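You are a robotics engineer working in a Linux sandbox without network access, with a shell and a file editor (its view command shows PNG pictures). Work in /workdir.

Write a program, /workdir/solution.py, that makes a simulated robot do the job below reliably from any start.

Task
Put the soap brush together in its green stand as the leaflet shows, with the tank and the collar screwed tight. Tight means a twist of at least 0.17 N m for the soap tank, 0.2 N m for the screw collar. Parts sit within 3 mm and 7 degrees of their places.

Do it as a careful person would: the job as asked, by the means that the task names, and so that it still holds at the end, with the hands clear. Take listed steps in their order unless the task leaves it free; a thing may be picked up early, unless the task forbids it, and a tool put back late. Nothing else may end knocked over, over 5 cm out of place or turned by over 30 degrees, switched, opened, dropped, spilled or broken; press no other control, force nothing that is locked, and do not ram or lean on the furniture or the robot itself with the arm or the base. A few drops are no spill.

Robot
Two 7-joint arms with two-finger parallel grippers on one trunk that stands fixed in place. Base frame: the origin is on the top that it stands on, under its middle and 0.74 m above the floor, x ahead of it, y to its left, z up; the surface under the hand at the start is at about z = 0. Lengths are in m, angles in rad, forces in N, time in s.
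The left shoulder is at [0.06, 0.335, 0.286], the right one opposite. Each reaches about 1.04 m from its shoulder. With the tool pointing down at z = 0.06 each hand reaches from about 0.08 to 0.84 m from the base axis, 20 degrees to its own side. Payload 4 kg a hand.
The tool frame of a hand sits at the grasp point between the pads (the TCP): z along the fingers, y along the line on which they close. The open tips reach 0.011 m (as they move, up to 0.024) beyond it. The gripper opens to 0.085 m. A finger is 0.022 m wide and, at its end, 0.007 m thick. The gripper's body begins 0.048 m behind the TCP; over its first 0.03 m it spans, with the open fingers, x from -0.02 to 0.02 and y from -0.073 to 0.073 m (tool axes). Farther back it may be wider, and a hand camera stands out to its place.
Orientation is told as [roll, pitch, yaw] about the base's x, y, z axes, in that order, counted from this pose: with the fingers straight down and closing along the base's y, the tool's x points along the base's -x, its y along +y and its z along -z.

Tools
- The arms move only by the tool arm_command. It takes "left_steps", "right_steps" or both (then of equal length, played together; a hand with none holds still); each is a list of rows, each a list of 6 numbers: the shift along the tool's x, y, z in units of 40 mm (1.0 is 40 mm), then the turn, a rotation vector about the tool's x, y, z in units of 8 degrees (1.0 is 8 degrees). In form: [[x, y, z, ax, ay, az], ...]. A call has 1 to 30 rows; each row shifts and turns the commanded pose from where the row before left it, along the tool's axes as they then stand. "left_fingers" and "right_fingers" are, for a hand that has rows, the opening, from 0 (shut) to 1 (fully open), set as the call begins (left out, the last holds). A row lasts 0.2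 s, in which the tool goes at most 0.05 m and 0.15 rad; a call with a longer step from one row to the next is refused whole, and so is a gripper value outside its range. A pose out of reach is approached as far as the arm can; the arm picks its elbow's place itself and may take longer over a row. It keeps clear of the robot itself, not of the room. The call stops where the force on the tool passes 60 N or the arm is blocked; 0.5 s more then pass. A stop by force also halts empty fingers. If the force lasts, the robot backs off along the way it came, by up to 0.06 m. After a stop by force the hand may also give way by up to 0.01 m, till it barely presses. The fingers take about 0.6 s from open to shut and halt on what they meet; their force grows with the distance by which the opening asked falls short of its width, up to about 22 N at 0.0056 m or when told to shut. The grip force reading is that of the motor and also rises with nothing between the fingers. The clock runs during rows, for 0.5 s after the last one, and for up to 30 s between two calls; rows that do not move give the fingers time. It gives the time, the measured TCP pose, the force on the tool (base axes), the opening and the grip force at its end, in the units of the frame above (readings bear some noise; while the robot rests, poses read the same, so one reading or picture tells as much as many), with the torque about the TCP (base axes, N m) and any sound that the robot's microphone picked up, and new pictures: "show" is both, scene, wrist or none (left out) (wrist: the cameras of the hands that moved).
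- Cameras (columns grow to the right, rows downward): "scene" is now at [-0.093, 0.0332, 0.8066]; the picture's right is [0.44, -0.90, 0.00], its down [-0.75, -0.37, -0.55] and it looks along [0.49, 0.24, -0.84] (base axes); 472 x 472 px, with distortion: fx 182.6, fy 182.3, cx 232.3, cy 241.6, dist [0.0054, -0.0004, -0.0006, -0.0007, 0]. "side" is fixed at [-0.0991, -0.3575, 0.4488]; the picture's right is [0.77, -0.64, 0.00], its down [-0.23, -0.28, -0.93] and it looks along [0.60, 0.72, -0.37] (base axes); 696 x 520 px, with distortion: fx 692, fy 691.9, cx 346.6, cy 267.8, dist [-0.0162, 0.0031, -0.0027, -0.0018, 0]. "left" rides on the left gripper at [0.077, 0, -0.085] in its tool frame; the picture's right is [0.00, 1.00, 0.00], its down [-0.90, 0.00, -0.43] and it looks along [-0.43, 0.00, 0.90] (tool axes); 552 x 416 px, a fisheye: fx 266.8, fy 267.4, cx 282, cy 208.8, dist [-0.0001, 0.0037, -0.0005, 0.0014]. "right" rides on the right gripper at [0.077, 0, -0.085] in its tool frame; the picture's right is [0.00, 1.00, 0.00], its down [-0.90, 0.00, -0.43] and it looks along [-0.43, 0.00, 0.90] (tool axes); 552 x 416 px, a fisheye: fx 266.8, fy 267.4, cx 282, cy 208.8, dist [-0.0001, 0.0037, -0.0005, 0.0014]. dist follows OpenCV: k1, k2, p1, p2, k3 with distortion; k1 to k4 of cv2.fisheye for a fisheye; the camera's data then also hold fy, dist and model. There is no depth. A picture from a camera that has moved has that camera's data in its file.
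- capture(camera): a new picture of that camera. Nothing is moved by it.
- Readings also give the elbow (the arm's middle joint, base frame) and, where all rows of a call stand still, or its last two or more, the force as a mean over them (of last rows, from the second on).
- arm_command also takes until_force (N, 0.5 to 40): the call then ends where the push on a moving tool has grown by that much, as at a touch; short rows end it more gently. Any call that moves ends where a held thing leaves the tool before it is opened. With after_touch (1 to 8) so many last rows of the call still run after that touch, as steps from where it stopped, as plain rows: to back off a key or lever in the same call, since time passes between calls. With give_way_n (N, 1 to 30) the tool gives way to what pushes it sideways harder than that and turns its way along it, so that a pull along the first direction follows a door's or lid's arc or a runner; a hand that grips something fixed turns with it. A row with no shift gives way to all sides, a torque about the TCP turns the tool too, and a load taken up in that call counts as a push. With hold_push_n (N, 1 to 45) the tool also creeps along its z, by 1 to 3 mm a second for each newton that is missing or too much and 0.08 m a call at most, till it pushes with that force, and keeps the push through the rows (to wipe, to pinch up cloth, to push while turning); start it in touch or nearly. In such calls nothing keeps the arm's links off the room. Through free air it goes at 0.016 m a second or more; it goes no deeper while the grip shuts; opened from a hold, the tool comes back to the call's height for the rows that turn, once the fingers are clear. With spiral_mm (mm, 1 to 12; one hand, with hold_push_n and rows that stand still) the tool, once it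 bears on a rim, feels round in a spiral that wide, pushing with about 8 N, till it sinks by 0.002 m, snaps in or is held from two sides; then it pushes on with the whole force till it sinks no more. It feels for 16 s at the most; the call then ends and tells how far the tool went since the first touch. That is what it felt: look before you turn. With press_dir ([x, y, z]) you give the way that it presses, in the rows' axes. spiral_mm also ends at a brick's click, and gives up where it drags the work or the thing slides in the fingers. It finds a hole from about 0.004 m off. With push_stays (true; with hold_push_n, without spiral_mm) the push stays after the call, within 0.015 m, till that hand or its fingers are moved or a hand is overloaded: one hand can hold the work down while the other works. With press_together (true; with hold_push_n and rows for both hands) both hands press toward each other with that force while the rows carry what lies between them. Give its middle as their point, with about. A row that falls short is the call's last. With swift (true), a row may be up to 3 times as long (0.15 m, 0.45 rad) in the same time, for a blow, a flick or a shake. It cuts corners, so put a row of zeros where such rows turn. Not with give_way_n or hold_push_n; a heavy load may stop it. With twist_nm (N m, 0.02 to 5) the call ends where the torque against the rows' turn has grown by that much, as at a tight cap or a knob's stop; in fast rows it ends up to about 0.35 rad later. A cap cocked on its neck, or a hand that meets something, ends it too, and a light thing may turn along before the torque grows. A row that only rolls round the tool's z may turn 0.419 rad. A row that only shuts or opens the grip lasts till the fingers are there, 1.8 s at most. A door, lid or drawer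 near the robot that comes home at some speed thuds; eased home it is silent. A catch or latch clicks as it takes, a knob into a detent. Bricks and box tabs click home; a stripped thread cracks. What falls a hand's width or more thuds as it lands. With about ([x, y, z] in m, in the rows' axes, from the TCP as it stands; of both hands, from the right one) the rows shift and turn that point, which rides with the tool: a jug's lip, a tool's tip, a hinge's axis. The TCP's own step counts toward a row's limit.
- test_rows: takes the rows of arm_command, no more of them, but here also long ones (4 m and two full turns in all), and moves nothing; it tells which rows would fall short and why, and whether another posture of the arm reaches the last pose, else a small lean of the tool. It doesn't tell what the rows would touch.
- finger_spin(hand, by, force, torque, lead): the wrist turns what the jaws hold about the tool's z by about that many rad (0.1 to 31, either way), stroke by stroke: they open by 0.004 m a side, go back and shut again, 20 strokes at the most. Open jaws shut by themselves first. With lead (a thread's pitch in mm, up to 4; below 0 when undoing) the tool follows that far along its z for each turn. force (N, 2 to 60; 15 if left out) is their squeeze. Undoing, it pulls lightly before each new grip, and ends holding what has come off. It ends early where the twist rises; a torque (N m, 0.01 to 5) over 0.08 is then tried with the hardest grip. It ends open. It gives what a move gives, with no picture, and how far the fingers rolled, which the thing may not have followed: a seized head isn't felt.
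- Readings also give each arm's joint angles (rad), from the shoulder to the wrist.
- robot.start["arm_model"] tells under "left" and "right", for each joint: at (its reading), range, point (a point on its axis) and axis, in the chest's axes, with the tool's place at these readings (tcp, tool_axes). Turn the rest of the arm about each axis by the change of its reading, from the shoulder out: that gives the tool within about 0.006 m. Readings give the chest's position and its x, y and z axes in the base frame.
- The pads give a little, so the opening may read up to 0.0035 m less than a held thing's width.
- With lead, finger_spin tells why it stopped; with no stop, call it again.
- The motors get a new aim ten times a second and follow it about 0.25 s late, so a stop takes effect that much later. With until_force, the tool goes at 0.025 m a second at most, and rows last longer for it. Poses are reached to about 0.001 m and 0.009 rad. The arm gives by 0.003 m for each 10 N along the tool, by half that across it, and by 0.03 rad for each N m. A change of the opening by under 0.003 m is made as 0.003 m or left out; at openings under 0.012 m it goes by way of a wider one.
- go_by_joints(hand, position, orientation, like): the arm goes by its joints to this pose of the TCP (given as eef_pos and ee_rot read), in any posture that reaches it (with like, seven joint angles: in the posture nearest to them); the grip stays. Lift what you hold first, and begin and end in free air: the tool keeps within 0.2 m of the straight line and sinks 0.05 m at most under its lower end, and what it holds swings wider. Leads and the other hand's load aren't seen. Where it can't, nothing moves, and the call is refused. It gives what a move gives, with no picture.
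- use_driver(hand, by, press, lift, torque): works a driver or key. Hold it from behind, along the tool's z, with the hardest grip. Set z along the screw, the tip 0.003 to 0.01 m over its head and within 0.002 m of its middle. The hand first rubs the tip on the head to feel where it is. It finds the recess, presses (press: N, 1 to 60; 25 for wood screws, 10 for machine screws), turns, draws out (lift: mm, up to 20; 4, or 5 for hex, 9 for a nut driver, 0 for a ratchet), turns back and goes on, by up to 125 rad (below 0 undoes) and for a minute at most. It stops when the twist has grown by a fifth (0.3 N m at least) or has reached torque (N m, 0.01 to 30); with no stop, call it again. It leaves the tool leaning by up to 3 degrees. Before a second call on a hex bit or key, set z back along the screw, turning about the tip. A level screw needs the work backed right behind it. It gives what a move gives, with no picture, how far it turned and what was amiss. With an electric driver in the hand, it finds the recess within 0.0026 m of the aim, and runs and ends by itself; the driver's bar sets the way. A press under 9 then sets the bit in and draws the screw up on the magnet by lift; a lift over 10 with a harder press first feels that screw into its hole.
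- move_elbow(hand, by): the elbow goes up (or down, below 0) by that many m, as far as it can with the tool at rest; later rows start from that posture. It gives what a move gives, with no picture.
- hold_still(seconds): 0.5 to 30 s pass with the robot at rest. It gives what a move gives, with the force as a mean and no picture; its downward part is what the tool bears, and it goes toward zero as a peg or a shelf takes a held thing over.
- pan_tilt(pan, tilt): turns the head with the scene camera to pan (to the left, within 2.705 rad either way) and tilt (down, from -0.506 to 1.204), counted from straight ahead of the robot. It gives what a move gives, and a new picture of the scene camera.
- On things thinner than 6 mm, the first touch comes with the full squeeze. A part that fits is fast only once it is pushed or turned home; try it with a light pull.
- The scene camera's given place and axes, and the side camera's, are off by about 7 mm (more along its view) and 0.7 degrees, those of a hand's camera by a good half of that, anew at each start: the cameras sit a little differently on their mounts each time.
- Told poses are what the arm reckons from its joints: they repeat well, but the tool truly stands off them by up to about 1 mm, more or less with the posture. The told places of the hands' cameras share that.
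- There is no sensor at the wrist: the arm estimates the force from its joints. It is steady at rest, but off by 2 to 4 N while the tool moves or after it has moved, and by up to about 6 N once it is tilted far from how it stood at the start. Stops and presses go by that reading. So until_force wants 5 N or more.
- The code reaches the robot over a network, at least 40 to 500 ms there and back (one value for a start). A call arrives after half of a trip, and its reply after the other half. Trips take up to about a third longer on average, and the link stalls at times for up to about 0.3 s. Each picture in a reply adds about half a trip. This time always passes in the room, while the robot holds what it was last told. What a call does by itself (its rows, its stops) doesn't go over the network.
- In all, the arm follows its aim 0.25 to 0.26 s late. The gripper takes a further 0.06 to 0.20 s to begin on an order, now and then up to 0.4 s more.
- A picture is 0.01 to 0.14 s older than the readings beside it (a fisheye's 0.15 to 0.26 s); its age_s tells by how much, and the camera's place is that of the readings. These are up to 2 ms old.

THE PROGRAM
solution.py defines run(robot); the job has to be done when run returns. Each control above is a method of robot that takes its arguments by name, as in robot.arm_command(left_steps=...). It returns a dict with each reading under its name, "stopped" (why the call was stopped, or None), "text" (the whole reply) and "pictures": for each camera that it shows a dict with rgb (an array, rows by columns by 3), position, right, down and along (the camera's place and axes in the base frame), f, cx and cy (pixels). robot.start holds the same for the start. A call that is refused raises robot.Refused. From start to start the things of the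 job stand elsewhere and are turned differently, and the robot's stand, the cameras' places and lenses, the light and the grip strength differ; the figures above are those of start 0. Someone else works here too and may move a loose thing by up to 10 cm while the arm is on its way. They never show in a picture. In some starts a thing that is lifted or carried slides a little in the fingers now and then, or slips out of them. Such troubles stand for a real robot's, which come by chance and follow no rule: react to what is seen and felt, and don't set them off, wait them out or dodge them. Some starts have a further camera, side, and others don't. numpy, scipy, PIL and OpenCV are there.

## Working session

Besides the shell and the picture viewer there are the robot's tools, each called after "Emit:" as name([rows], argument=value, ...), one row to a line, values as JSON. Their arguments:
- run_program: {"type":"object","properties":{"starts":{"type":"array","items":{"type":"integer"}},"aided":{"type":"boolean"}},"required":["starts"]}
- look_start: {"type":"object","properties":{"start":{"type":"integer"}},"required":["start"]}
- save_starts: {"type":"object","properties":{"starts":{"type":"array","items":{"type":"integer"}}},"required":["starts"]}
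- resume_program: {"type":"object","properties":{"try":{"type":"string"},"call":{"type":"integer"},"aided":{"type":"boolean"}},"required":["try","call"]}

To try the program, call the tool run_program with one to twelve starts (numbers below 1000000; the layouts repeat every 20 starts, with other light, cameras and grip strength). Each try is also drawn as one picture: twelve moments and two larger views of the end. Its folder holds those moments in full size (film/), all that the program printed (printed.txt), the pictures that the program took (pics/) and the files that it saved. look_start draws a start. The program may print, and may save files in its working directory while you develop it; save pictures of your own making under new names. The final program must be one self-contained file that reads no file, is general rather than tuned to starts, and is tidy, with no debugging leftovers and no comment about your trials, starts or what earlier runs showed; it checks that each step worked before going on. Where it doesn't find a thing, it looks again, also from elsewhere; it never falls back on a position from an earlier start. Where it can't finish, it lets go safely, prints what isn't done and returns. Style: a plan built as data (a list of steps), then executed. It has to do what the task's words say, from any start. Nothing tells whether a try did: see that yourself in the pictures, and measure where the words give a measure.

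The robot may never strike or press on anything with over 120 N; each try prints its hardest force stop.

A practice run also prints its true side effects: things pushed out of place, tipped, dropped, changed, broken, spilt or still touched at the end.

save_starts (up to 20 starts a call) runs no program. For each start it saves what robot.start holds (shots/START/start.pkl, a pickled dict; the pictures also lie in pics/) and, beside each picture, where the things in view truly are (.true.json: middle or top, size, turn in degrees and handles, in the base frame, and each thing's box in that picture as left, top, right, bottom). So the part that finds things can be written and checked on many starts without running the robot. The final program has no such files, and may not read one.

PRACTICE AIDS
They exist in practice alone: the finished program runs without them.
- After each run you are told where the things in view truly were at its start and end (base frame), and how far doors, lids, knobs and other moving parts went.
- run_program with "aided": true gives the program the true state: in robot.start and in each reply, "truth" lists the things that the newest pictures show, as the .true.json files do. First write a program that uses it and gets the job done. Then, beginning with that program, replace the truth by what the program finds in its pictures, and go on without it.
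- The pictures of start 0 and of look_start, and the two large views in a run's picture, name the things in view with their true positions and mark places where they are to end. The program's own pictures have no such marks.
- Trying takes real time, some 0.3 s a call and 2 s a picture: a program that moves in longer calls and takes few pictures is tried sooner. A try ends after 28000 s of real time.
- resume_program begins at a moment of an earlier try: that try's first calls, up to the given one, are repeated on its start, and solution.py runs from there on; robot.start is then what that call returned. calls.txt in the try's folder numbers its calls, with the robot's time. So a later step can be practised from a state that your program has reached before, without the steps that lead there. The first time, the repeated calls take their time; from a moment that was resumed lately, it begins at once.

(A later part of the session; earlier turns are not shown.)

```bash
cd /workdir && cat src/c_view.py src/d_edges.py src/d_find.py
```

```text
# ---------------------------------------------------------------- pictures

def table_grid(x_range, y_range, step):
    x, y = np.meshgrid(np.arange(*x_range, step), np.arange(*y_range, step), indexing="ij")
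    return np.dstack([x, y, np.zeros_like(x)])


def disc(radius):
    return cv2.getStructuringElement(cv2.MORPH_ELLIPSE, (2 * radius + 1, 2 * radius + 1))


class Camera:
    """A hand's camera: its place on the tool as first told, and what has been learnt about it since."""

    def __init__(self, picture, position, axes):
        self.place = axes.T @ (picture["position"] - position)
        self.axes = axes.T @ Rotation.from_matrix(
            np.column_stack([picture["right"], picture["down"], picture["along"]])).as_matrix()
        self.mount = np.zeros(6)            # a shift and a turn in its own axes that correct the place
        self.table = np.zeros((0, 2))       # tints of the table top in its pictures


class View:
    """A picture of a hand's camera, taken at this pose and opening of the tool."""

    def __init__(self, picture, camera, position, axes, opening):
        self.rgb, self.camera = picture["rgb"], camera
        self.tcp, self.tool, self.opening = position, axes, opening
        self.focal = np.array([picture["f"], picture.get("fy", picture["f"])])
        self.centre = np.array([picture["cx"], picture["cy"]])
        self.dist = np.array(picture["dist"][:4])
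        self.size = np.array(self.rgb.shape[1::-1])
        self.remount()
        rows, columns = np.indices(self.rgb.shape[:2])
        self.lens = np.hypot(columns - self.centre[0], rows - self.centre[1]) < 1.05 * self.focal[0]
        self.usable = self.lens & ~self.covered(placed(hand_spheres(opening), position, axes))
        red, green, blue = np.moveaxis(np.log(cv2.GaussianBlur(self.rgb.astype(np.float32), (0, 0), 0.7) + 6), 2, 0)
        self.raw_tints = np.dstack([red - blue, green - (red + blue) / 2])
        pixels = self.project(table_grid((0.12, 0.48), (-0.08, 0.4), 0.02))
        camera.table = np.vstack([camera.table, self.sample(self.raw_tints, pixels)[self.flag(self.usable, pixels)]])

    @cached_property
    def tints(self):
        """Warmth and greenness of each pixel, less those of the table top round it."""
        tints = self.raw_tints - np.median(self.camera.table, axis=0).astype(np.float32)
        warmth, greenness = np.moveaxis(cv2.GaussianBlur(tints, (0, 0), 1.5), 2, 0)
        bare = ((np.abs(warmth - 0.03) < 0.16) & (np.abs(greenness) < 0.045) & self.usable).astype(np.float32)
        return tints - cv2.blur(tints * bare[..., None], (41, 41)) / (cv2.blur(bare, (41, 41))[..., None] + 0.03)

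    @cached_property
    def slopes(self):
        """xx, xy and yy of the colour gradient, in units of the picture's grain."""
        mix = np.array([[0.58, 0.58, 0.58], [1.4, 0, -1.4], [-0.8, 1.6, -0.8]], np.float32)
        image = cv2.GaussianBlur(self.rgb.astype(np.float32) @ mix.T, (0, 0), 0.8)
        dx, dy = cv2.Scharr(image, -1, 1, 0) / 32, cv2.Scharr(image, -1, 0, 1) / 32
        tensor = np.dstack([(dx * dx).sum(axis=2), (dx * dy).sum(axis=2), (dy * dy).sum(axis=2)])
        return tensor / max(np.median(tensor[..., 0] + tensor[..., 2]), 1.0)

    def remount(self):
        camera = self.camera
        self.place = self.tcp + self.tool @ (camera.place + camera.axes @ camera.mount[:3])
        self.axes = self.tool @ camera.axes @ Rotation.from_rotvec(camera.mount[3:]).as_matrix()

    def project(self, points):
        local = (points - self.place) @ self.axes
        across = np.maximum(np.hypot(local[..., 0], local[..., 1]), 1e-9)
        angle = np.arctan2(across, local[..., 2])
        bent = angle * np.polyval(np.r_[self.dist[::-1], 1.0], np.minimum(angle, 1.5) ** 2)
        return self.centre + self.focal * local[..., :2] * (bent / across)[..., None]

    def worth(self, points):
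        """How much this picture can tell about points on the table: more from near by and from above."""
        offset = self.place - points
        reach = np.linalg.norm(offset, axis=-1)
        return np.maximum(offset[..., 2] / reach - 0.45, 0) / reach ** 2

    def covered(self, spheres):
        """The pixels behind these spheres."""
        mask = np.zeros(self.rgb.shape[:2], np.uint8)
        for *centre, radius in spheres:
            offset = centre - self.place
            reach = np.linalg.norm(offset)
            if reach > 1.3 * radius and offset @ self.axes[:, 2] > 0.2 * reach:
                ring = across_axis(offset / reach, np.arange(16) * math.pi / 8) * radius
                cv2.fillConvexPoly(mask, np.round(self.project(centre + ring)).astype(np.int32), 1)
        return mask > 0

    def silhouette(self, thing, margin):
        """The pixels behind a part's enclosing cylinder."""
        ring = across_axis(thing.axis, np.arange(16) * math.pi / 8) * (thing.part.radius + margin)
        corners = np.vstack([thing.foot + ring, thing.foot + thing.axis * (thing.part.height + margin) + ring])
        mask = np.zeros(self.rgb.shape[:2], np.uint8)
        cv2.fillConvexPoly(mask, cv2.convexHull(np.round(self.project(corners)).astype(np.int32)), 1)
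        return mask > 0

    def flag(self, mask, pixels):
        """A mask's value at pixels; False outside the picture."""
        index = np.round(pixels).astype(int)
        inside = ((index >= 0) & (index < self.size)).all(axis=-1)
        index = np.clip(index, 0, self.size - 1)
        return inside & mask[index[..., 1], index[..., 0]]

    def sample(self, image, pixels):
        flat = pixels.reshape(len(pixels), -1, 2).astype(np.float32)
        values = cv2.remap(image, flat, None, cv2.INTER_LINEAR, borderMode=cv2.BORDER_REPLICATE)
        return values.reshape(pixels.shape[:-1] + image.shape[2:])


def bare_table(view, things):
    """The pixels that surely show the wooden top, a green mat, or one of these things on them."""
    warmth, greenness = np.moveaxis(cv2.GaussianBlur(view.tints, (0, 0), 1.0), 2, 0)
    bare = (warmth > -0.09) & (warmth < 0.25) & (np.abs(greenness) < 0.045)
    bare |= (warmth > -0.58) & (warmth < 0) & (greenness > 0.012 - 0.06 * warmth) & (greenness < 0.12)
    for thing in things:
        bare |= view.silhouette(thing, 0.008)
    bare = cv2.morphologyEx((bare & view.usable).astype(np.uint8), cv2.MORPH_OPEN, disc(8))
    patches, _ = ndimage.label(cv2.erode(bare, disc(2)))
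    return (patches > 0) & (np.bincount(patches.ravel()) > 3000)[patches]


class Room:
    """What stands on the table apart from the parts: for each cell, the height at which two pictures see past it."""

    CELL, TALLEST, MAST_FOOT = 0.008, 0.28, 0.14
    X, Y = (-0.2, 0.9), (-0.7, 0.8)

    def __init__(self, views, things):
        ground = table_grid(self.X, self.Y, self.CELL)
        heights = np.full((len(views), *ground.shape[:2]), self.TALLEST)
        for view, lowest in zip(views, heights):
            bare = bare_table(view, things)
            for z in np.arange(0, self.TALLEST, self.CELL)[::-1]:
                lowest[view.flag(bare, view.project(ground + z * UP))] = z
        self.heights = ndimage.grey_closing(ndimage.grey_opening(np.sort(heights, axis=0)[1], size=2), size=3)
        self.heights = np.minimum(self.heights, np.where(np.linalg.norm(ground, axis=2) < 0.1, self.MAST_FOOT, 1))
        solid = self.heights[:, :, None] > np.arange(self.CELL / 2, self.TALLEST + 0.16, self.CELL)
        self.field = (ndimage.distance_transform_edt(~solid) - ndimage.distance_transform_edt(solid)) * self.CELL
        self.field -= np.sign(self.field) * self.CELL / 2

    def distance(self, points):
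        index = (points - [self.X[0], self.Y[0], self.CELL / 2]) / self.CELL
        return ndimage.map_coordinates(self.field, index.T, order=1, mode="nearest")


# ---------------------------------------------------------------- fitting shapes to edges

@cache
def section(part):
    """Which cells of a quarter-millimetre (radius, height) grid lie well inside the part."""
    corners = np.array(part.outline, float)
    corners[corners[:, 0] == 0, 0] = -1
    inside = np.zeros((400, 400), np.uint8)
    cv2.fillPoly(inside, [np.round(corners[:, ::-1] * 4 + [8, 0]).astype(np.int32)], 1)
    return cv2.erode(inside, disc(1)) > 0


def hides(thing, points, eye):
    """Whether the thing stands between each point and the eye."""
    rays = points[:, None] + unit(eye - points)[:, None] * np.geomspace(0.0008, 0.1, 48)[:, None] - thing.foot
    height = rays @ thing.axis
    radius = np.sqrt(np.maximum((rays * rays).sum(axis=2) - height ** 2, 0))
    cells = np.clip(np.round([radius * 4000, height * 4000 + 8]), 0, 399).astype(int)
    return section(thing.part)[cells[0], cells[1]].any(axis=1)


def edge_marks(thing, view, spacing=2.5):
    """Points, `spacing` pixels apart, and directions along a part's rims and along its contours from this side."""
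    eye = view.place - thing.foot
    lift = eye @ thing.axis
    aside = np.linalg.norm(eye - lift * thing.axis)
    toward = unit(eye - lift * thing.axis + 1e-9)
    across = np.cross(thing.axis, toward)
    step = spacing * np.linalg.norm(eye) / view.focal[0]
    corners = np.array(thing.part.outline) * MM
    marks = []      # angle, radius, height, and the direction's share round, outward and upward
    for (r, z), (next_r, next_z) in zip(corners, np.roll(corners, -1, axis=0)):
        if r > 0:
            count = 2 * math.ceil(math.pi * r / step)
            marks += [(angle, r, z, 1, 0, 0) for angle in (np.arange(count) + 0.5) * 2 * math.pi / count]
        out, up = next_r - r, next_z - z
        if r > 0 and up > 0 and abs(up * r + out * (lift - z)) < up * aside:
            angle = math.acos((up * r + out * (lift - z)) / (up * aside))
            count = round(np.linalg.norm(np.cross(unit(eye), out * across + up * thing.axis)) / step)
            marks += [(side * angle, r + out * t, z + up * t, 0, out, up)
                      for t in (np.arange(count) + 0.5) / max(count, 1) for side in (-1, 1)]
    angle, r, z, round_, out, up = np.array(marks).T[..., None]
    radial = np.cos(angle) * toward + np.sin(angle) * across
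    return (thing.foot + r * radial + z * thing.axis,
            unit(round_ * np.cross(thing.axis, radial) + out * radial + up * thing.axis))


def visible_marks(view, thing, around=()):
    """The marks of a part that neither it nor the things around it hide; the tank is clear."""
    points, directions = edge_marks(thing, view)
    for other in (thing, *(other for other in around if other.part is not TANK)):
        seen = ~hides(other, points, view.place)
        points, directions = points[seen], directions[seen]
    return points, directions


class Sketch:
    """Marks on edges that a view should show, as far as they fall within a mask."""

    def __init__(self, view, points, directions, mask):
        self.view = view
        pixels = view.project(points)
        keep = view.flag(mask, pixels)
        self.share = keep.sum() / max(len(keep), 1)
        self.points, self.pixels = points[keep], pixels[keep]
        along = unit(view.project(self.points + 0.1 * MM * directions[keep]) - self.pixels)
        self.normals = along[:, ::-1] * [1, -1]

    def slopes(self, pixels):
        """The squared slope across and along the edges when the marks stand at these pixels."""
        xx, xy, yy = np.moveaxis(self.view.sample(self.view.slopes, pixels), -1, 0)
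        x, y = self.normals.T
        across = np.maximum(xx * x * x + 2 * xy * x * y + yy * y * y, 0)
        return across, xx + yy - across

    def agreement(self, pixels):
        """How well the picture's edges run like the sketch's: about 0 by chance, 1 at best."""
        across, along = self.slopes(pixels)
        return ((across - along) / (across + along + 4)).mean(axis=-1)

    def strength(self, pixels):
        across, along = self.slopes(pixels)
        return np.log1p(across / (4 + along)).mean(axis=-1)

    def flow(self, shifts):
        """How the marks move in the picture for each of these small shifts of their points."""
        return np.array([self.view.project(self.points + shift) - self.pixels for shift in shifts])


def lattice(count, dimensions=2):
    """Whole-number points of a square or cube round the origin."""
    return np.indices([2 * count + 1] * dimensions).reshape(dimensions, -1).T - count


def align(sketches, flows, reach, weights=None):
    """The mix of flows, each up to `reach`, that best lays sketches on their pictures; and how well they then agree."""
    def rate(measure, mixes):
        return np.average([measure(sketch, sketch.pixels + np.tensordot(mixes, flow, 1))
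                           for sketch, flow in zip(sketches, flows)], axis=0, weights=weights)

    steps = 1.5 / np.sqrt(np.square(flows[0]).sum(axis=2).mean(axis=1))
    counts = np.ceil(reach / steps).astype(int)
    mixes = (np.indices(2 * counts + 1).reshape(len(steps), -1).T - counts) * steps
    for finer in (0.4, 0.2, 0.08):
        mixes = mixes[np.argmax(rate(Sketch.strength, mixes))] + lattice(2, len(steps)) * finer * steps
    best = mixes[np.argmax(rate(Sketch.strength, mixes))]
    return best, rate(Sketch.agreement, best[None])[0]


def fit(view, thing, reach, around=()):
    """The thing shifted over the table onto its edges in the picture, and how well they agree; 0 if it isn't in view."""
    if not view.worth(thing.middle) or not view.flag(view.lens, view.project(thing.middle)):
        return thing, 0.0
    sketch = Sketch(view, *visible_marks(view, thing, around), view.usable)
    if sketch.share < 0.6:
        return thing, 0.0
    shift, agreement = align([sketch], [sketch.flow(np.eye(3)[:2] * MM)], reach / MM)
    return thing.shifted(at(shift, 0) * MM), agreement


def misfit(view, thing):
    """How much better a held part's edges would agree with the picture had it slid or tipped between the pads."""
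    points, directions = visible_marks(view, thing)
    closing = view.tool[:, 1]
    between = np.abs((points - view.tcp) @ closing) < view.opening / 2 - 0.3 * MM
    sketch = Sketch(view, points[between], directions[between], view.lens)
    across = np.cross(closing, unit(thing.middle - view.place))
    flows = sketch.flow([across * MM, np.cross(math.radians(1) * closing, sketch.points - thing.middle)])
    mixes = lattice(24) * [0.35, 0.8]
    strengths = sketch.strength(sketch.pixels + np.tensordot(mixes, flows, 1))
    return strengths.max() / strengths[(np.abs(mixes) <= [1.3, 4]).all(axis=1)].max()


FINGER_EDGES = np.array([     # ends of the edges of one open fingertip, in mm in the tool frame
    [(11, 43, 7.1), (11, 49.1, 7.1)], [(11, 44.2, -27.1), (11, 49.1, -27.1)],
    [(11, 44.2, 5), (11, 44.2, -25)], [(11, 49.1, 5), (11, 49.1, -25)],
    [(7, 42, 8.8), (-7, 42, 8.8)], [(-9.2, 42, 3), (-9.2, 42, -17)]])


def sight_finger(views, side):
    """A point of an open finger, and the pixel at which these pictures of one camera show it."""
    ends = FINGER_EDGES * [1, side, 1] * MM
    points = np.linspace(ends[:, 0], ends[:, 1], 10, axis=1).reshape(-1, 3)
    directions = np.repeat(unit(ends[:, 1] - ends[:, 0]), 10, axis=0)
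    sketches = [Sketch(view, view.tcp + points @ view.tool.T, directions @ view.tool.T, view.lens) for view in views]
    offset, agreement = align(sketches, [np.eye(2)[:, None]] * len(views), 24)
    point = sketches[0].points.mean(axis=0)
    return [(views[0], point, views[0].project(point) + offset)] if agreement > 0.4 else []


# ---------------------------------------------------------------- finding the parts

SCAN_STEP = 0.002
TABLE = table_grid((0.05, 0.7), (-0.35, 0.65), SCAN_STEP)
TINT_SCALE = np.array([1, 2.5], np.float32)


def likeness(tints, part, fallen):
    """For each pixel, from 0 to 1: whether it has a tint of the part, and whether it has any but the table's."""
    tints, like = tints * TINT_SCALE, 0.0
    for tint in (part.tint, part.underside) if fallen and part.underside else (part.tint,):
        wanted = tint * TINT_SCALE
        size = np.linalg.norm(wanted)
        along, off = tints @ wanted / size, np.abs(tints @ [wanted[1], -wanted[0]]) / size
        like = np.maximum(like, np.clip((along / size - 0.25) / 0.45, 0, 1) * np.clip(3.5 - along / size, 0, 1)
                          * np.clip(2 - off / (0.08 + 0.25 * np.abs(along)), 0, 1))
    return like.astype(np.float32), np.clip(np.hypot(along, off) / 0.1 - 0.7, 0, 1).astype(np.float32)


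def band(inner, outer):
    """A kernel that averages over a ring."""
    count = math.ceil(outer / SCAN_STEP)
    radius = np.hypot(*np.mgrid[-count:count + 1, -count:count + 1]) * SCAN_STEP
    kernel = ((radius >= inner) & (radius <= outer)).astype(np.float32)
    return kernel / kernel.sum()


def blobs(views, part, ground, fallen):
    """(score, place) for each patch of the part's tint and size with table round it, the likeliest first."""
    core, ring = band(0, 0.85 * part.radius), band(1.25 * part.radius + 0.004, 1.25 * part.radius + 0.012)
    points = ground + ((0.6 * part.height + part.radius) / 2 if fallen else 0.6 * part.height) * UP
    total, weight = 0.0, 1.0
    for view in views:
        pixels = view.project(points)
        seen = view.flag(view.usable, pixels).astype(np.float32)
        like, foreign = (view.sample(image, pixels) * seen for image in likeness(view.tints, part, fallen))
        core_seen, ring_seen = cv2.filter2D(seen, -1, core), cv2.filter2D(seen, -1, ring)
        inside = cv2.filter2D(like, -1, core) / (core_seen + 1e-3)
        outside = cv2.filter2D(like + foreign, -1, ring) / (2 * ring_seen + 1e-3)
        worth = view.worth(points) * (core_seen > 0.9) * (ring_seen > 0.5)
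        total, weight = total + worth * inside * (1 - outside), weight + worth
    scores = total / weight
    peaks = (scores == ndimage.maximum_filter(scores, 9)) & (scores > 0.2)
    return sorted(zip(scores[peaks], ground[peaks]), key=lambda blob: -blob[0])


def overlap(view, thing):
    """From 0 to 1: how well the patch of the part's tint matches its silhouette."""
    round_ = across_axis(thing.axis, np.linspace(0, 2 * math.pi, 21))
    rings = view.project(np.array([thing.foot + (r * round_ + z * thing.axis) * MM for r, z in thing.part.outline]))
    border = 0.012 * view.focal[0] / np.linalg.norm(thing.middle - view.place)
    low = np.clip(rings.min(axis=(0, 1)) - border, 0, view.size - 1).astype(int)
    high = np.clip(rings.max(axis=(0, 1)) + border, low + 1, view.size).astype(int)
    window = np.s_[low[1]:high[1], low[0]:high[0]]
    shape = np.zeros((high - low)[::-1], np.uint8)
    rings = np.round((rings - low) * 16).astype(np.int32)
    for a, b in zip(rings, np.roll(rings, 1, axis=0)):
        for patch in np.stack([a[:-1], a[1:], b[1:], b[:-1]], axis=1):
            cv2.fillConvexPoly(shape, patch, 1, shift=4)
    near = view.usable[window] & (cv2.distanceTransform(1 - shape, cv2.DIST_L2, 3) < border)
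    like = likeness(view.tints[window], thing.part, thing.lean)[0]
    return (like * shape)[near].sum() / (np.maximum(like, shape)[near].sum() + 1)


def nearest_views(views, point):
    worths = [view.worth(point) * view.flag(view.usable, view.project(point)) for view in views]
    return [views[k] for k in np.argsort(worths)[:-5:-1] if worths[k] > 0]


def judge(views, thing, reach):
    """The thing where it best fits the nearest pictures, and how well it does."""
    fits = [(view, *fit(view, thing, reach)) for view in nearest_views(views, thing.middle)]
    fits = [(fitted.foot, agreement * overlap(view, fitted)) for view, fitted, agreement in fits if agreement]
    if not fits:
        return thing, 0.0
    feet, merits = zip(*fits)
    return Thing(thing.part, np.median(feet, axis=0), thing.axis), np.mean(merits)


def judge_fallen(views, part, place):
    """Like `judge`, for whichever way of resting on the table fits best."""
    def best(place, lean, headings, reach):
        judged = (judge(views, resting(part, place, lean, heading), reach) for heading in headings)
        return max(judged, key=lambda option: option[1])

    options = []
    for lean in np.radians([0, *part.leans]):
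        thing, _ = best(place, lean, HEADINGS if 0 < lean < 3 else [0], 0.012)
        for turn in (0.1, 0.04):
            thing, merit = best(thing.middle, lean, thing.heading + turn * np.arange(-1, 2), 0.002)
        options.append((thing, merit))
    return max(options, key=lambda option: option[1])


def apart(a, b):
    return min(a.distance(b.middle[None])[0], b.distance(a.middle[None])[0]) > 0


def candidates(views, part, known, ground, fallen):
    """Those of the `blobs` that are clear of the known things."""
    return [(score, place) for score, place in blobs(views, part, ground, fallen)
            if all(apart(standing(part, place), other) for other in known)]


def search(views, parts, known, reach):
    """Those of the parts that the pictures show standing on the table."""
    options = []
    for part in parts:
        judged = [(*judge(views, standing(part, place), reach), score)
                  for score, place in candidates(views, part, known, TABLE, False)[:4]]
        options.append([(thing, merit * score) for thing, merit, score in judged] + [(None, part.least)])
    choices = (choice for choice in product(*options)
               if all(apart(a, b) for a, b in combinations([thing for thing, _ in choice if thing], 2)))
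    return {thing.part: thing for thing, _ in max(choices, key=lambda choice: sum(m for _, m in choice)) if thing}


def search_near(views, part, known, point):
    """The part, upright or fallen, if close pictures show it round a point of the table."""
    ground = table_grid(*np.add.outer(point[:2], [-0.09, 0.09]), SCAN_STEP)
    judged = [(*judge_fallen(views, part, place), score)
              for score, place in candidates(views, part, known, ground, True)[:4]]
    options = [(thing, merit * score) for thing, merit, score in judged if all(apart(thing, other) for other in known)]
    return max(options + [(None, 0.6 * part.least)], key=lambda option: option[1])[0]


def calibrate(views, things):
    """Corrects the cameras' mounts till the fingers show where they are and all pictures agree on the things."""
    cameras = list({view.camera: None for view in views})
    fingers = [sight for camera, side in product(cameras, (-1, 1))
               for sight in sight_finger([view for view in views if view.camera is camera], side)]
    fits = [(view, k, *fit(view, thing, 0.005)) for view, (k, thing) in product(views, enumerate(things))]
    sights = [(view, k, view.project(fitted.middle)) for view, k, fitted, agreement in fits if agreement > 0.3]

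    def miss(view, point, pixel):
        return (view.project(point) - pixel) / view.focal * np.linalg.norm(point - view.place) / MM

    def misses(unknowns):
        mounts, shifts = np.split(unknowns, [6 * len(cameras)])
        for camera, mount in zip(cameras, mounts.reshape(-1, 6)):
            camera.mount = mount * MM
        for view in views:
            view.remount()
        middles = [thing.middle + at(shift, 0) * MM for thing, shift in zip(things, shifts.reshape(-1, 2))]
        return np.concatenate([*(miss(*sight) / 0.2 for sight in fingers),
                               *(miss(view, middles[k], pixel) / 0.7 for view, k, pixel in sights),
                               mounts / np.tile([3, 3, 5, 6, 6, 6], len(cameras)), shifts / 20])

    start = np.r_[np.ravel([camera.mount / MM for camera in cameras]), np.zeros(2 * len(things))]
    solved = least_squares(misses, start, loss="soft_l1", f_scale=2).x
    misses(solved)
    for thing, shift in zip(things, solved[6 * len(cameras):].reshape(-1, 2)):
        thing.foot = thing.foot + at(shift, 0) * MM
```

```bash
cd /workdir && cat dev/recorder.py dev/wrap.py dev/lay.py dev/tw.py dev/ed.py dev/qlib.py; cat dev/mock.py; ls runs | tail -20
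```

```text
# ---- development only: records calls and pictures, and replays them on a resume
import pickle, time as _time, os as _os
TRUE = dict(zip(["brush stand","bristle head","soap valve","pump spring","pump piston","soap tank","pump button","screw collar"], PARTS))
def _pack(o):
    return {**o, 'pictures': {c: {**p, 'rgb': cv2.imencode('.png', p['rgb'])[1].tobytes()} for c, p in (o.get('pictures') or {}).items()}}
def _unpack(o):
    return {**o, 'pictures': {c: {**p, 'rgb': cv2.imdecode(np.frombuffer(p['rgb'], np.uint8), -1)} for c, p in o['pictures'].items()}}
def _records(path):
    with open(path, 'rb') as f:
        while True:
            try: yield pickle.load(f)
            except EOFError: return
class Recorder:
    def __init__(s, robot, replay=None):
        s.r = robot; s.start = robot.start; s.Refused = robot.Refused; s.n = 0; s.t0 = _time.time()
        s.log = open('log.txt', 'w', buffering=1); s.out = open('replies.pkl', 'wb'); s.truth = {}; s.tag = ''; s.seen = {}; s.old = []
        if replay or s.start.get('time_s') != 0:
            run, call = replay or open('/workdir/dev/resume.txt').read().split()
            s.old = [x for x in _records('/workdir/runs/%s/replies.pkl' % run) if x['n'] <= int(call)]
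            s.start = _unpack(s.old.pop(0)['reply'])
        s.last = s.start; s.note_truth(s.start)
        pickle.dump(dict(n=0, name='start', reply=_pack(s.start)), s.out)
    def note(s, *a): s.log.write(" ".join(map(str, a)) + "\n")
    def note_truth(s, o):
        for x in o.get('truth') or []:
            if x['name'] in TRUE: s.truth[x['name']] = x
    def changes(s):
        out = []
        for n, x in s.truth.items():
            now = (*[round(v * 1000) for v in x['centre']], round(x['yaw']), x['tilt'])
            if s.seen.get(n) != now: out.append('%s%s' % (n.split()[1], str(now).replace(' ', ''))); s.seen[n] = now
        return ' '.join(out)
    def __getattr__(s, name):
        def call(**k):
            s.n += 1
            if _time.time() - s.t0 > globals().get('CAP', 1200): raise SystemError('wall cap')
            try:
                if s.old:
                    x = s.old.pop(0); assert x['name'] == name, ('replay differs', s.n, name, x['name'])
                    if x['reply'] is None: raise s.Refused('replayed')
                    o = _unpack(x['reply'])
                else: o = getattr(s.r, name)(**k)
            except s.Refused as e:
                pickle.dump(dict(n=s.n, name=name, args=k, reply=None), s.out); s.note(s.n, name, 'REFUSED', e); raise
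            s.note_truth(o)
            if 'time_s' in o: s.last = o
            pickle.dump(dict(n=s.n, name=name, args=k, tag=s.tag, reply=_pack(o), truth=dict(s.truth), readings={a: b for a, b in s.last.items() if a.startswith(HANDS)}), s.out); s.out.flush()
            if name == 'capture': s.note(s.n, 'PIC', k['camera'], s.tag, 'wall %.0f' % (_time.time() - s.t0), s.changes())
            elif 'time_s' in o:
                h = k.get('hand') or ('left' if 'left_steps' in k else 'right')
                opts = ' '.join('%s=%.3g' % (a.split('_')[-1], b) for a, b in k.items() if isinstance(b, (int, float)))
                extra = [l for l in o['text'].split('\n') if l and not l.startswith(('stopped', 'left_', 'right_', 'chest', 'head', 'time', 'left joints', 'right joints'))]
                s.note(s.n, 't%.0f' % o['time_s'], name[:3], h[0], len(k.get(h + '_steps', ())), opts, *np.round(np.array(o[h + '_eef_pos']) * 1000, 1), 'r', *o[h + '_ee_rot'], 'F', *o[h + '_wrist_force'], 'Tz', o[h + '_torque'][2], 'w', o[h + '_width'], o[h + '_finger_force'], 'q3', o[h + '_joint angles'][2], ('STOP ' + o['stopped'][8:].split('; the commanded')[0].replace('the force on the tool changed by as much as was asked', 'force')) if o['stopped'] else '', extra or '', s.changes())
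            return o
        return call

_run = run
def run(robot):
    import builtins, traceback
    R = Recorder(robot); g = globals()
    def say(*a): builtins.print(R.n, *a); R.note('PRINT', *a)
    g['print'] = say
    def tagged(name):
        f = getattr(Job, name)
        def call(job, *a):
            R.tag = name + ' ' + ' '.join(x.name for x in a if isinstance(x, Part)); R.note('==', R.tag); R.job = job
            return f(job, *a)
        setattr(Job, name, call)
    for name in ('find', 'review_stack', 'pick', 'insert', 'release', 'set_down', 'seek', 'screw', 'tighten', 'let_go', 'stand_up'):
        if hasattr(Job, name): tagged(name)
    def noted(owner, name, show):
        f = owner[name] if isinstance(owner, dict) else getattr(owner, name)
        def call(*a):
            out = f(*a); R.note('  #', name, show(out, *a)); return out
        owner.__setitem__(name, call) if isinstance(owner, dict) else setattr(owner, name, call)
    def err(t):
        x = [x for n, x in R.truth.items() if TRUE[n] is t.part]
        return np.round((t.middle - x[0]['centre']) * 1000, 1) if x else np.round(t.middle * 1000)
    noted(g, 'misfit', lambda o, *a: round(o, 3))
    noted(g, 'choose_grasp', lambda o, *a: (o.arm.hand, round(float(o.merit), 3), o.tilt, round(float(o.pick_heading), 2), round(float(o.place_heading), 2)))
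    noted(g, 'choose_hold', lambda o, *a: (o.holder.hand, round(float(o.merit), 3), round(float(o.heading), 2), o.holder_posture.round(2).tolist()))
    noted(g, 'choose_lift', lambda o, *a: (o.arm.hand, round(float(o.merit), 3), round(float(o.bearing), 2), o.tilt, round(float(o.end_tilt), 2)))
    noted(g, 'judge_fallen', lambda o, *a: '%s %s l%.0f h%.0f %.2f' % (o[0].part.name, err(o[0]), math.degrees(o[0].lean), math.degrees(o[0].heading), o[1]))
    noted(g, 'search_near', lambda o, *a: o and '%s l%.0f h%.0f' % (err(o), math.degrees(o.lean), math.degrees(o.heading)))
    noted(Job, 'fit_stacked', lambda o, *a: '%s %s %.2f %.2f' % (o[0].part.name, err(o[0]), o[1], o[2]))
    noted(Job, 'sight', lambda o, job, *a: ' '.join('%s%s' % (p.name.split()[-1], err(t)) for p, t in job.things.items()))
    noted(Job, 'check_loose', lambda o, job, view, target=None: target and err(job.things[target]))
    noted(Job, 'twist', lambda o, job, *a: '%.2f %s' % (o, [round(math.degrees(x)) for x in job.turned.values()]))
    if 'meddle' in g: meddle(R)
    try: _run(R)
    except Exception: say(traceback.format_exc()[-1500:])
    say('t=%.0f wall=%.0f' % (R.last['time_s'], _time.time() - R.t0))

def meddle(R):
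    """lays the parts down (some on their heads) before the job begins"""
    global PLAN
    def lay(job, part):
        thing = job.things[part]; rig = job.rig
        if not thing.lean:
            opts = [(m, arm, h) for arm in rig.arms for m, h, q in ways(arm, lambda h: pick_poses(thing, h, -0.33), [part])]
            m, arm, h = max(opts, key=lambda o: o[0] - 0.002 * o[1].parked)
            poses = lambda t: pick_poses(t, h, -0.33)
        elif thing.lies:
            opts = [(g, arm) for arm in rig.arms for q, g in [follow(arm, fallen_poses(thing, math.pi, -0.33), [part])] if q]
            if not opts: return
            m, arm = max(opts, key=lambda o: o[0]); poses = lambda t: fallen_poses(t, math.pi, -0.33)
        else: return
        if m < 0.002: return
        job.pick(arm, part, -0.33, poses); job.set_down(arm, FLATTEST)
    Job.lay = Job.flip = lay
    ATTEMPTS.update(lay=2, flip=2); globals()['CAP'] = 1700
    flips = (BUTTON, COLLAR, PISTON)
    PLAN = [s for verb, p in PLAN for s in ([('lay', p)] + [('flip', p)] * (p in flips)) * (verb == 'fit') + [(verb, p)]]
import re,sys
for run in sys.argv[1:]:
    L=open(f'/workdir/runs/{run}/log.txt').read().split('\n'); yaw={}; rows=[]; on=False
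    for l in L+['== end']:
        for n,x in re.findall(r'(\w+)\(([-\d,.]+)\)',l):
            v=x.split(',')
            if len(v)==5: yaw[n]=float(v[3])
        if l.startswith('=='):
            if on and rows:
                import numpy as np
                sl=np.median([r[0] for r in rows[:-10]] or [0])
                print(run,name,'slack %.2f'%sl,' '.join('%d:%.2f(t%d c%d)'%(r[1],r[0]-sl,r[2],r[3]) for r in rows[-16:]))
            on='tighten' in l; name=l.split()[-1]; rows=[]
        m=re.match(r'  # twist (\S+) \[(.*)\]',l)
        if m and on:
            t=[int(x) for x in m.group(2).split(',')]
            rows.append((float(m.group(1)),t[7] if name=='collar' else t[5],(yaw['head']-yaw['tank'])%360,(yaw['tank']-yaw['collar'])%360))
def sub(f,a,b):
    s=open(f).read(); assert s.count(a)==1,(f,a,s.count(a)); open(f,'w').write(s.replace(a,b))
def between(f,a,b,new):
    s=open(f).read(); i=s.index(a); j=s.index(b,i) if b else len(s); open(f,'w').write(s[:i]+new+s[j:])
exec(open('/workdir/dev/lib.py').read())
def load(run):
    C={}; V=[rec_view(x,C) for x in records(run) if x['name']=='capture']
    do_survey(V[:10])
    for v in V: v.remount()
    return V
def show(t): return '(%.0f,%.0f) l%.0f h%.0f'%(*(t.middle[:2]*1000),math.degrees(t.lean),math.degrees(t.heading))
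exec(open('/workdir/dev/lib.py').read())
class Mock:
    class Refused(Exception): pass
    def __init__(s, layout):
        s.start = pickle.load(open(f'/workdir/shots/{layout}/start.pkl','rb'))
        s.K = {h: Kinematics(s.start, h) for h in HANDS}; s.q = {h: np.array(s.start[h+'_joint angles']) for h in HANDS}
        s.w = {h: 0.085 for h in HANDS}; s.cmd = {h: s.K[h].forward(s.q[h])[:2] for h in HANDS}; s.t = 0; s.grab = 0; s.calls = 0; s.pics = 0
    def reply(s):
        o = {'stopped': None, 'time_s': s.t}; s.t += 0.3; s.calls += 1
        for h in HANDS:
            p, R = s.K[h].forward(s.q[h])[:2]
            o.update({h+'_eef_pos': p, h+'_ee_rot': angles_from_axes(R), h+'_joint angles': s.q[h], h+'_width': s.w[h], h+'_torque': np.zeros(3), h+'_wrist_force': np.zeros(3)})
        return o
    def go_by_joints(s, hand, position, orientation, like):
        o = [h for h in HANDS if h != hand][0]; sp = lambda h, q: link_spheres(s.K[h].forward(q)[2], s.K[h].forward(q)[0])
        g = min(gap_between(sp(hand, q), sp(o, s.q[o])) for q in np.linspace(s.q[hand], like, 6))
        if g < 0.005: print('close arms', hand, round(g, 3))
        d = np.abs(np.array(like) - s.q[hand]); s.t += 1.4 + 2.2 * d.max()
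        s.q[hand] = np.array(like); s.cmd[hand] = s.K[hand].forward(s.q[hand])[:2]; return s.reply()
    def arm_command(s, **k):
        h = 'left' if 'left_steps' in k else 'right'; p, R = s.cmd[h]
        if h + '_fingers' in k:
            w = k[h + '_fingers'] * 0.085; s.t += 0.6
            s.w[h] = (HEAD if R[2, 2] > -0.5 and s.grab.thread else s.grab).width * MM if w < 0.019 else w
        for r in np.array(k[h + '_steps']):
            assert np.linalg.norm(r[:3]) * 0.04 <= 0.05 and np.linalg.norm(r[3:]) * ROW_TURN <= 0.15, r
            p = p + R @ r[:3] * 0.04; R = R @ Rotation.from_rotvec(r[3:] * ROW_TURN).as_matrix()
            s.t += max(0.2, np.linalg.norm(r[:3]) * 0.04 / 0.025 if 'until_force' in k else 0)
            q = s.K[h].refine(p, R, s.q[h])
            if q is not None and s.K[h].margin(q) > 0: s.q[h] = q
        s.t += 0.5; s.cmd[h] = p, R; return s.reply()
    def hold_still(s, seconds): s.t += seconds; return s.reply()
def mock_run(layout, rooms, edit=None, verbose=True):
    global choose_grasp, choose_hold
    M = Mock(layout); heights, field, feet = rooms[layout]; notes = []
    def look(arm): M.pics += 1; M.t += 0.5
    def find(job, _):
        job.survey(0.0); job.rig.room = Room.__new__(Room); job.rig.room.field = field.astype(np.float32)
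        job.things.update({p: standing(p, f) for p, f in zip(PARTS, feet) if p not in job.stack[1:]})
        job.area = ConvexHull(np.array(feet)[:, :2])
        if edit: edit(job)
    Arm.look = look; Job.find = find; Job.locate_stack = lambda *a: None; Job.check_loose = lambda *a: None; Job.check_load = lambda *a: None
    Job.shows_seated = lambda *a: True; Job.feels = lambda job, *a: job.turned[M.grab] > 12.4
    g0, h0, r0 = choose_grasp, choose_hold, Arm.route
    def g(rig, thing, *a): M.grab = thing.part; x = g0(rig, thing, *a); notes.append('%s%s%.0f' % (x.arm.hand[0], '' if not x.tilt else '(%.2f)' % x.tilt, x.merit * 1000)); return x
    def h(rig, part, *a): x = h0(rig, part, *a); notes.append('HOLD-%s%.0f/q3=%.1f,q5=%.1f,s%.1f' % (x.holder.hand[0], x.merit * 1000, x.holder_posture[2], x.holder_posture[4], x.stroke)); return x
    def r(arm, goal):
        st = r0(arm, goal)
        if len(st) > 5: notes.append('hops%d' % len(st))
        return st
    choose_grasp, choose_hold, Arm.route = g, h, r
    t0 = time.time()
    try: run(M)
    finally: choose_grasp, choose_hold, Arm.route = g0, h0, r0
    print(layout, 't=%.0f' % M.t, 'calls', M.calls, 'pics', M.pics, 'cpu %.0f' % (time.time() - t0), *notes)
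if __name__ == '__main__':
    rooms = pickle.load(open(sys.argv[1], 'rb'))
    for l in map(int, sys.argv[2:]): mock_run(l, rooms)
027_start6
027_start9
028_start21
028_start22
029_start21
029_start22
030_start42
030_start48
030_start51
030_start52
030_start54
030_start57
031_start46
031_start56
032_start46
032_start56
033_start66
033_start76
034_start66
034_start76
```

```bash
cd /workdir && for r in runs/03[0-4]_*; do echo "--- $r"; grep -n "fingers=0.218" -A1 $r/log.txt | cut -c1-230 | head -12; done
```

```text
--- runs/030_start42
182:123 t217 arm l 2 fingers=0 218.8 290.3 42.4 r 0.004 1.187 1.576 F 1.0 1.2 -0.6 Tz -0.31 w 0.0536 33.7 q3 -0.042   valve(218,286,47,175,0) spring(218,286,63,170,0) tank(219,285,66,-143,0)
183-124 t218 arm r 2 fingers=0.913 329.9 -479.7 339.8 r 0.004 -0.002 1.738 F 0.7 -0.2 -2.8 Tz 0.04 w 0.0777 0.1 q3 0.08   head(219,285,25,85,0)
--
194:132 t234 arm r 5 nm=0.6 fingers=0 218.0 286.1 89.9 r 0.0 0.002 1.622 F 0.7 2.2 0.1 Tz 0.07 w 0.0521 35.8 q3 0.147   tank(219,285,66,-174,0)
195-  # twist 0.21 [0, 0, 0, 0, 0, 31]
--
198:134 t238 arm r 5 nm=0.6 fingers=0 218.0 286.1 90.3 r 0.0 0.0 1.622 F 0.9 2.5 2.7 Tz 0.12 w 0.0517 35.2 q3 0.133   tank(219,285,66,154,0)
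199-  # twist 0.22 [0, 0, 0, 0, 0, 63]
--
202:136 t242 arm r 5 nm=0.6 fingers=0 218.2 285.7 89.3 r 0.0 0.002 1.621 F 2.6 1.6 2.8 Tz 0.06 w 0.0517 35.5 q3 0.147   head(219,286,25,85,0) tank(219,285,65,123,0)
203-  # twist 0.18 [0, 0, 0, 0, 0, 94]
--
--- runs/030_start48
415:271 t491 arm r 2 fingers=0.218 190.4 106.1 30.8 r 0.002 -0.002 -2.093 F 0.5 -1.1 -0.3 Tz -0.03 w 0.0209 3.0 q3 -0.002   
416-272 t492 arm r 2  190.1 106.4 106.9 r 0.0 0.0 -2.093 F -0.3 0.4 -0.2 Tz 0.12 w 0.0209 3.4 q3 -0.009   button(190,106,86,-101,0)
--- runs/030_start51
408:266 t491 arm r 2 fingers=0.218 272.7 -23.6 31.4 r -0.001 0.0 -2.095 F -0.1 0.7 2.7 Tz 0.0 w 0.02 4.8 q3 -0.023   button(273,-24,10,-121,0)
409-267 t492 arm r 2  273.5 -23.7 106.1 r 0.0 0.003 -2.094 F -0.3 1.3 0.2 Tz 0.01 w 0.02 4.4 q3 -0.037   button(274,-24,85,-121,0)
--- runs/030_start52
324:201 t339 arm r 2 fingers=0.218 83.4 217.0 33.3 r -0.002 -0.201 1.311 F 1.0 0.0 3.5 Tz 0.09 w 0.0199 4.0 q3 -0.052   
325-202 t340 arm r 2  83.7 216.3 108.9 r -0.002 -0.201 1.311 F 0.1 0.0 1.0 Tz -0.02 w 0.0199 3.3 q3 -0.106   button(85,220,85,-93,0)
--- runs/030_start54
179:120 t233 arm l 2 fingers=0 218.3 185.6 42.3 r -0.007 1.189 0.695 F 1.3 -2.0 -1.0 Tz -0.42 w 0.0532 31.0 q3 -0.459   stand(216,183,11,-4,0) head(215,183,25,-162,0) valve(215,184,47,-3,0) spring(215,184,63,176,0) piston(214,184,
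180-121 t235 arm r 2 fingers=0.913 330.0 -479.8 339.9 r 0.0 0.003 1.745 F 0.7 -0.4 0.6 Tz 0.0 w 0.078 0.0 q3 0.147   
--
325:203 t411 arm r 2 fingers=0.218 300.1 203.5 31.6 r 0.0 0.002 -2.877 F -0.6 0.0 0.5 Tz 0.23 w 0.0204 3.3 q3 -0.007   
326-204 t412 arm r 2  300.0 203.5 106.2 r 0.0 0.002 -2.877 F 0.5 -0.1 -1.6 Tz 0.11 w 0.0204 3.5 q3 -0.009   button(300,203,85,115,0)
--
449:289 t590 arm l 2 fingers=0 218.4 186.7 42.7 r 0.009 1.187 0.71 F 0.9 -0.3 0.2 Tz -0.29 w 0.0532 31.0 q3 -0.447   valve(216,185,47,-3,0) spring(215,185,63,176,0) piston(215,185,80,-76,0) button(216,184,96,130,0)
450-290 t592 arm r 2 fingers=0.818 330.1 -480.3 340.1 r 0.0 -0.003 1.743 F 0.4 -0.4 -2.3 Tz 0.05 w 0.0696 0.1 q3 0.171   
--- runs/030_start57
--- runs/031_start46
--- runs/031_start56
--- runs/032_start46
156:138 t254 arm r 2 fingers=0.218 401.6 55.0 29.9 r 0.002 -0.328 -1.836 F -0.2 1.2 0.5 Tz 0.11 w 0.02 4.0 q3 -0.009   button(400,48,10,111,1)
157-139 t256 arm r 2  401.9 55.2 105.3 r 0.002 -0.326 -1.836 F 0.8 1.2 0.6 Tz 0.11 w 0.02 4.2 q3 -0.019   button(400,48,86,111,1)
--
369:331 t578 arm r 2 fingers=0.218 417.0 79.7 28.5 r 0.0 -0.33 3.142 F -1.5 -0.5 -0.5 Tz -0.11 w 0.0316 34.0 q3 -0.007   
370-332 t579 arm r 2  416.7 79.1 104.7 r 0.0 -0.328 3.142 F -0.2 0.4 -1.0 Tz 0.01 w 0.0316 33.9 q3 -0.005   
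--- runs/032_start56
--- runs/033_start66
297:214 t502 arm r 2 fingers=0.218 401.5 55.8 29.4 r 0.0 -0.33 -1.832 F 4.0 -1.2 0.3 Tz -0.08 w 0.0203 5.0 q3 -0.028 STOP in row 2 (right hand): the held thing left the tool  button(400,48,10,111,1)
298-215 t503 arm r 2  401.4 55.4 105.2 r 0.002 -0.325 -1.833 F 2.5 -0.8 0.7 Tz -0.12 w 0.0187 0.0 q3 -0.037 STOP in row 2 (right hand): the held thing left the tool  button(401,64,10,112,0)
--- runs/033_start76
--- runs/034_start66
655:433 t898 arm r 2 fingers=0.218 402.2 55.8 30.3 r -0.002 -0.333 -1.831 F 2.7 -0.2 0.5 Tz 0.03 w 0.0164 19.4 q3 -0.009   
656-PRINT Setback: the fingers did not close on the pump button.
--
720:481 t1002 arm l 2 fingers=0.218 402.7 55.2 31.1 r 0.0 -0.331 -1.833 F -1.1 -1.6 1.0 Tz 0.06 w 0.0167 20.8 q3 -0.079   button(400,48,11,111,1)
721-PRINT Setback: the fingers did not close on the pump button.
--- runs/034_start76
799:544 t1033 arm r 2 fingers=0.218 298.7 31.2 30.7 r 0.002 -0.332 -3.14 F 0.3 0.4 0.6 Tz 0.12 w 0.02 4.4 q3 -0.016   button(290,32,10,70,0)
800-545 t1034 arm r 2  299.0 30.9 105.1 r 0.001 -0.33 -3.14 F 0.5 0.8 -0.8 Tz -0.04 w 0.02 5.0 q3 -0.005   button(291,31,85,70,0)
--
828:565 t1075 arm r 2 fingers=0.218 290.7 37.4 29.2 r -0.002 -0.33 -0.745 F 0.0 -2.8 1.2 Tz 0.21 w 0.0316 34.5 q3 0.0   button(291,37,13,-131,108)
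829-566 t1076 arm r 2  290.3 37.3 104.3 r -0.002 -0.33 -0.745 F 0.2 -2.8 -1.2 Tz 0.14 w 0.0316 34.8 q3 -0.021   button(291,37,88,-131,108)
--
862:589 t1126 arm r 2 fingers=0.218 385.3 68.0 28.5 r -0.002 -0.499 -0.262 F -0.1 -1.6 0.3 Tz 0.11 w 0.0223 13.8 q3 0.051   
863-590 t1127 arm r 2  385.4 67.9 103.4 r -0.002 -0.499 -0.262 F 1.4 -2.0 -0.7 Tz 0.17 w 0.0223 14.1 q3 -0.028   button(398,65,88,78,108)
--
892:610 t1169 arm r 2 fingers=0.218 380.0 69.9 30.8 r 0.0 -0.002 -2.621 F -0.1 -0.9 0.3 Tz 0.08 w 0.0215 0.9 q3 -0.012 STOP in row 2 (right hand): the held thing left the tool  button(380,70,10,-116,0)
893-611 t1170 arm r 2  379.7 69.9 106.4 r -0.002 0.0 -2.621 F 0.1 -0.8 -1.9 Tz 0.06 w 0.02 4.6 q3 -0.017   button(380,70,85,-116,0)
```

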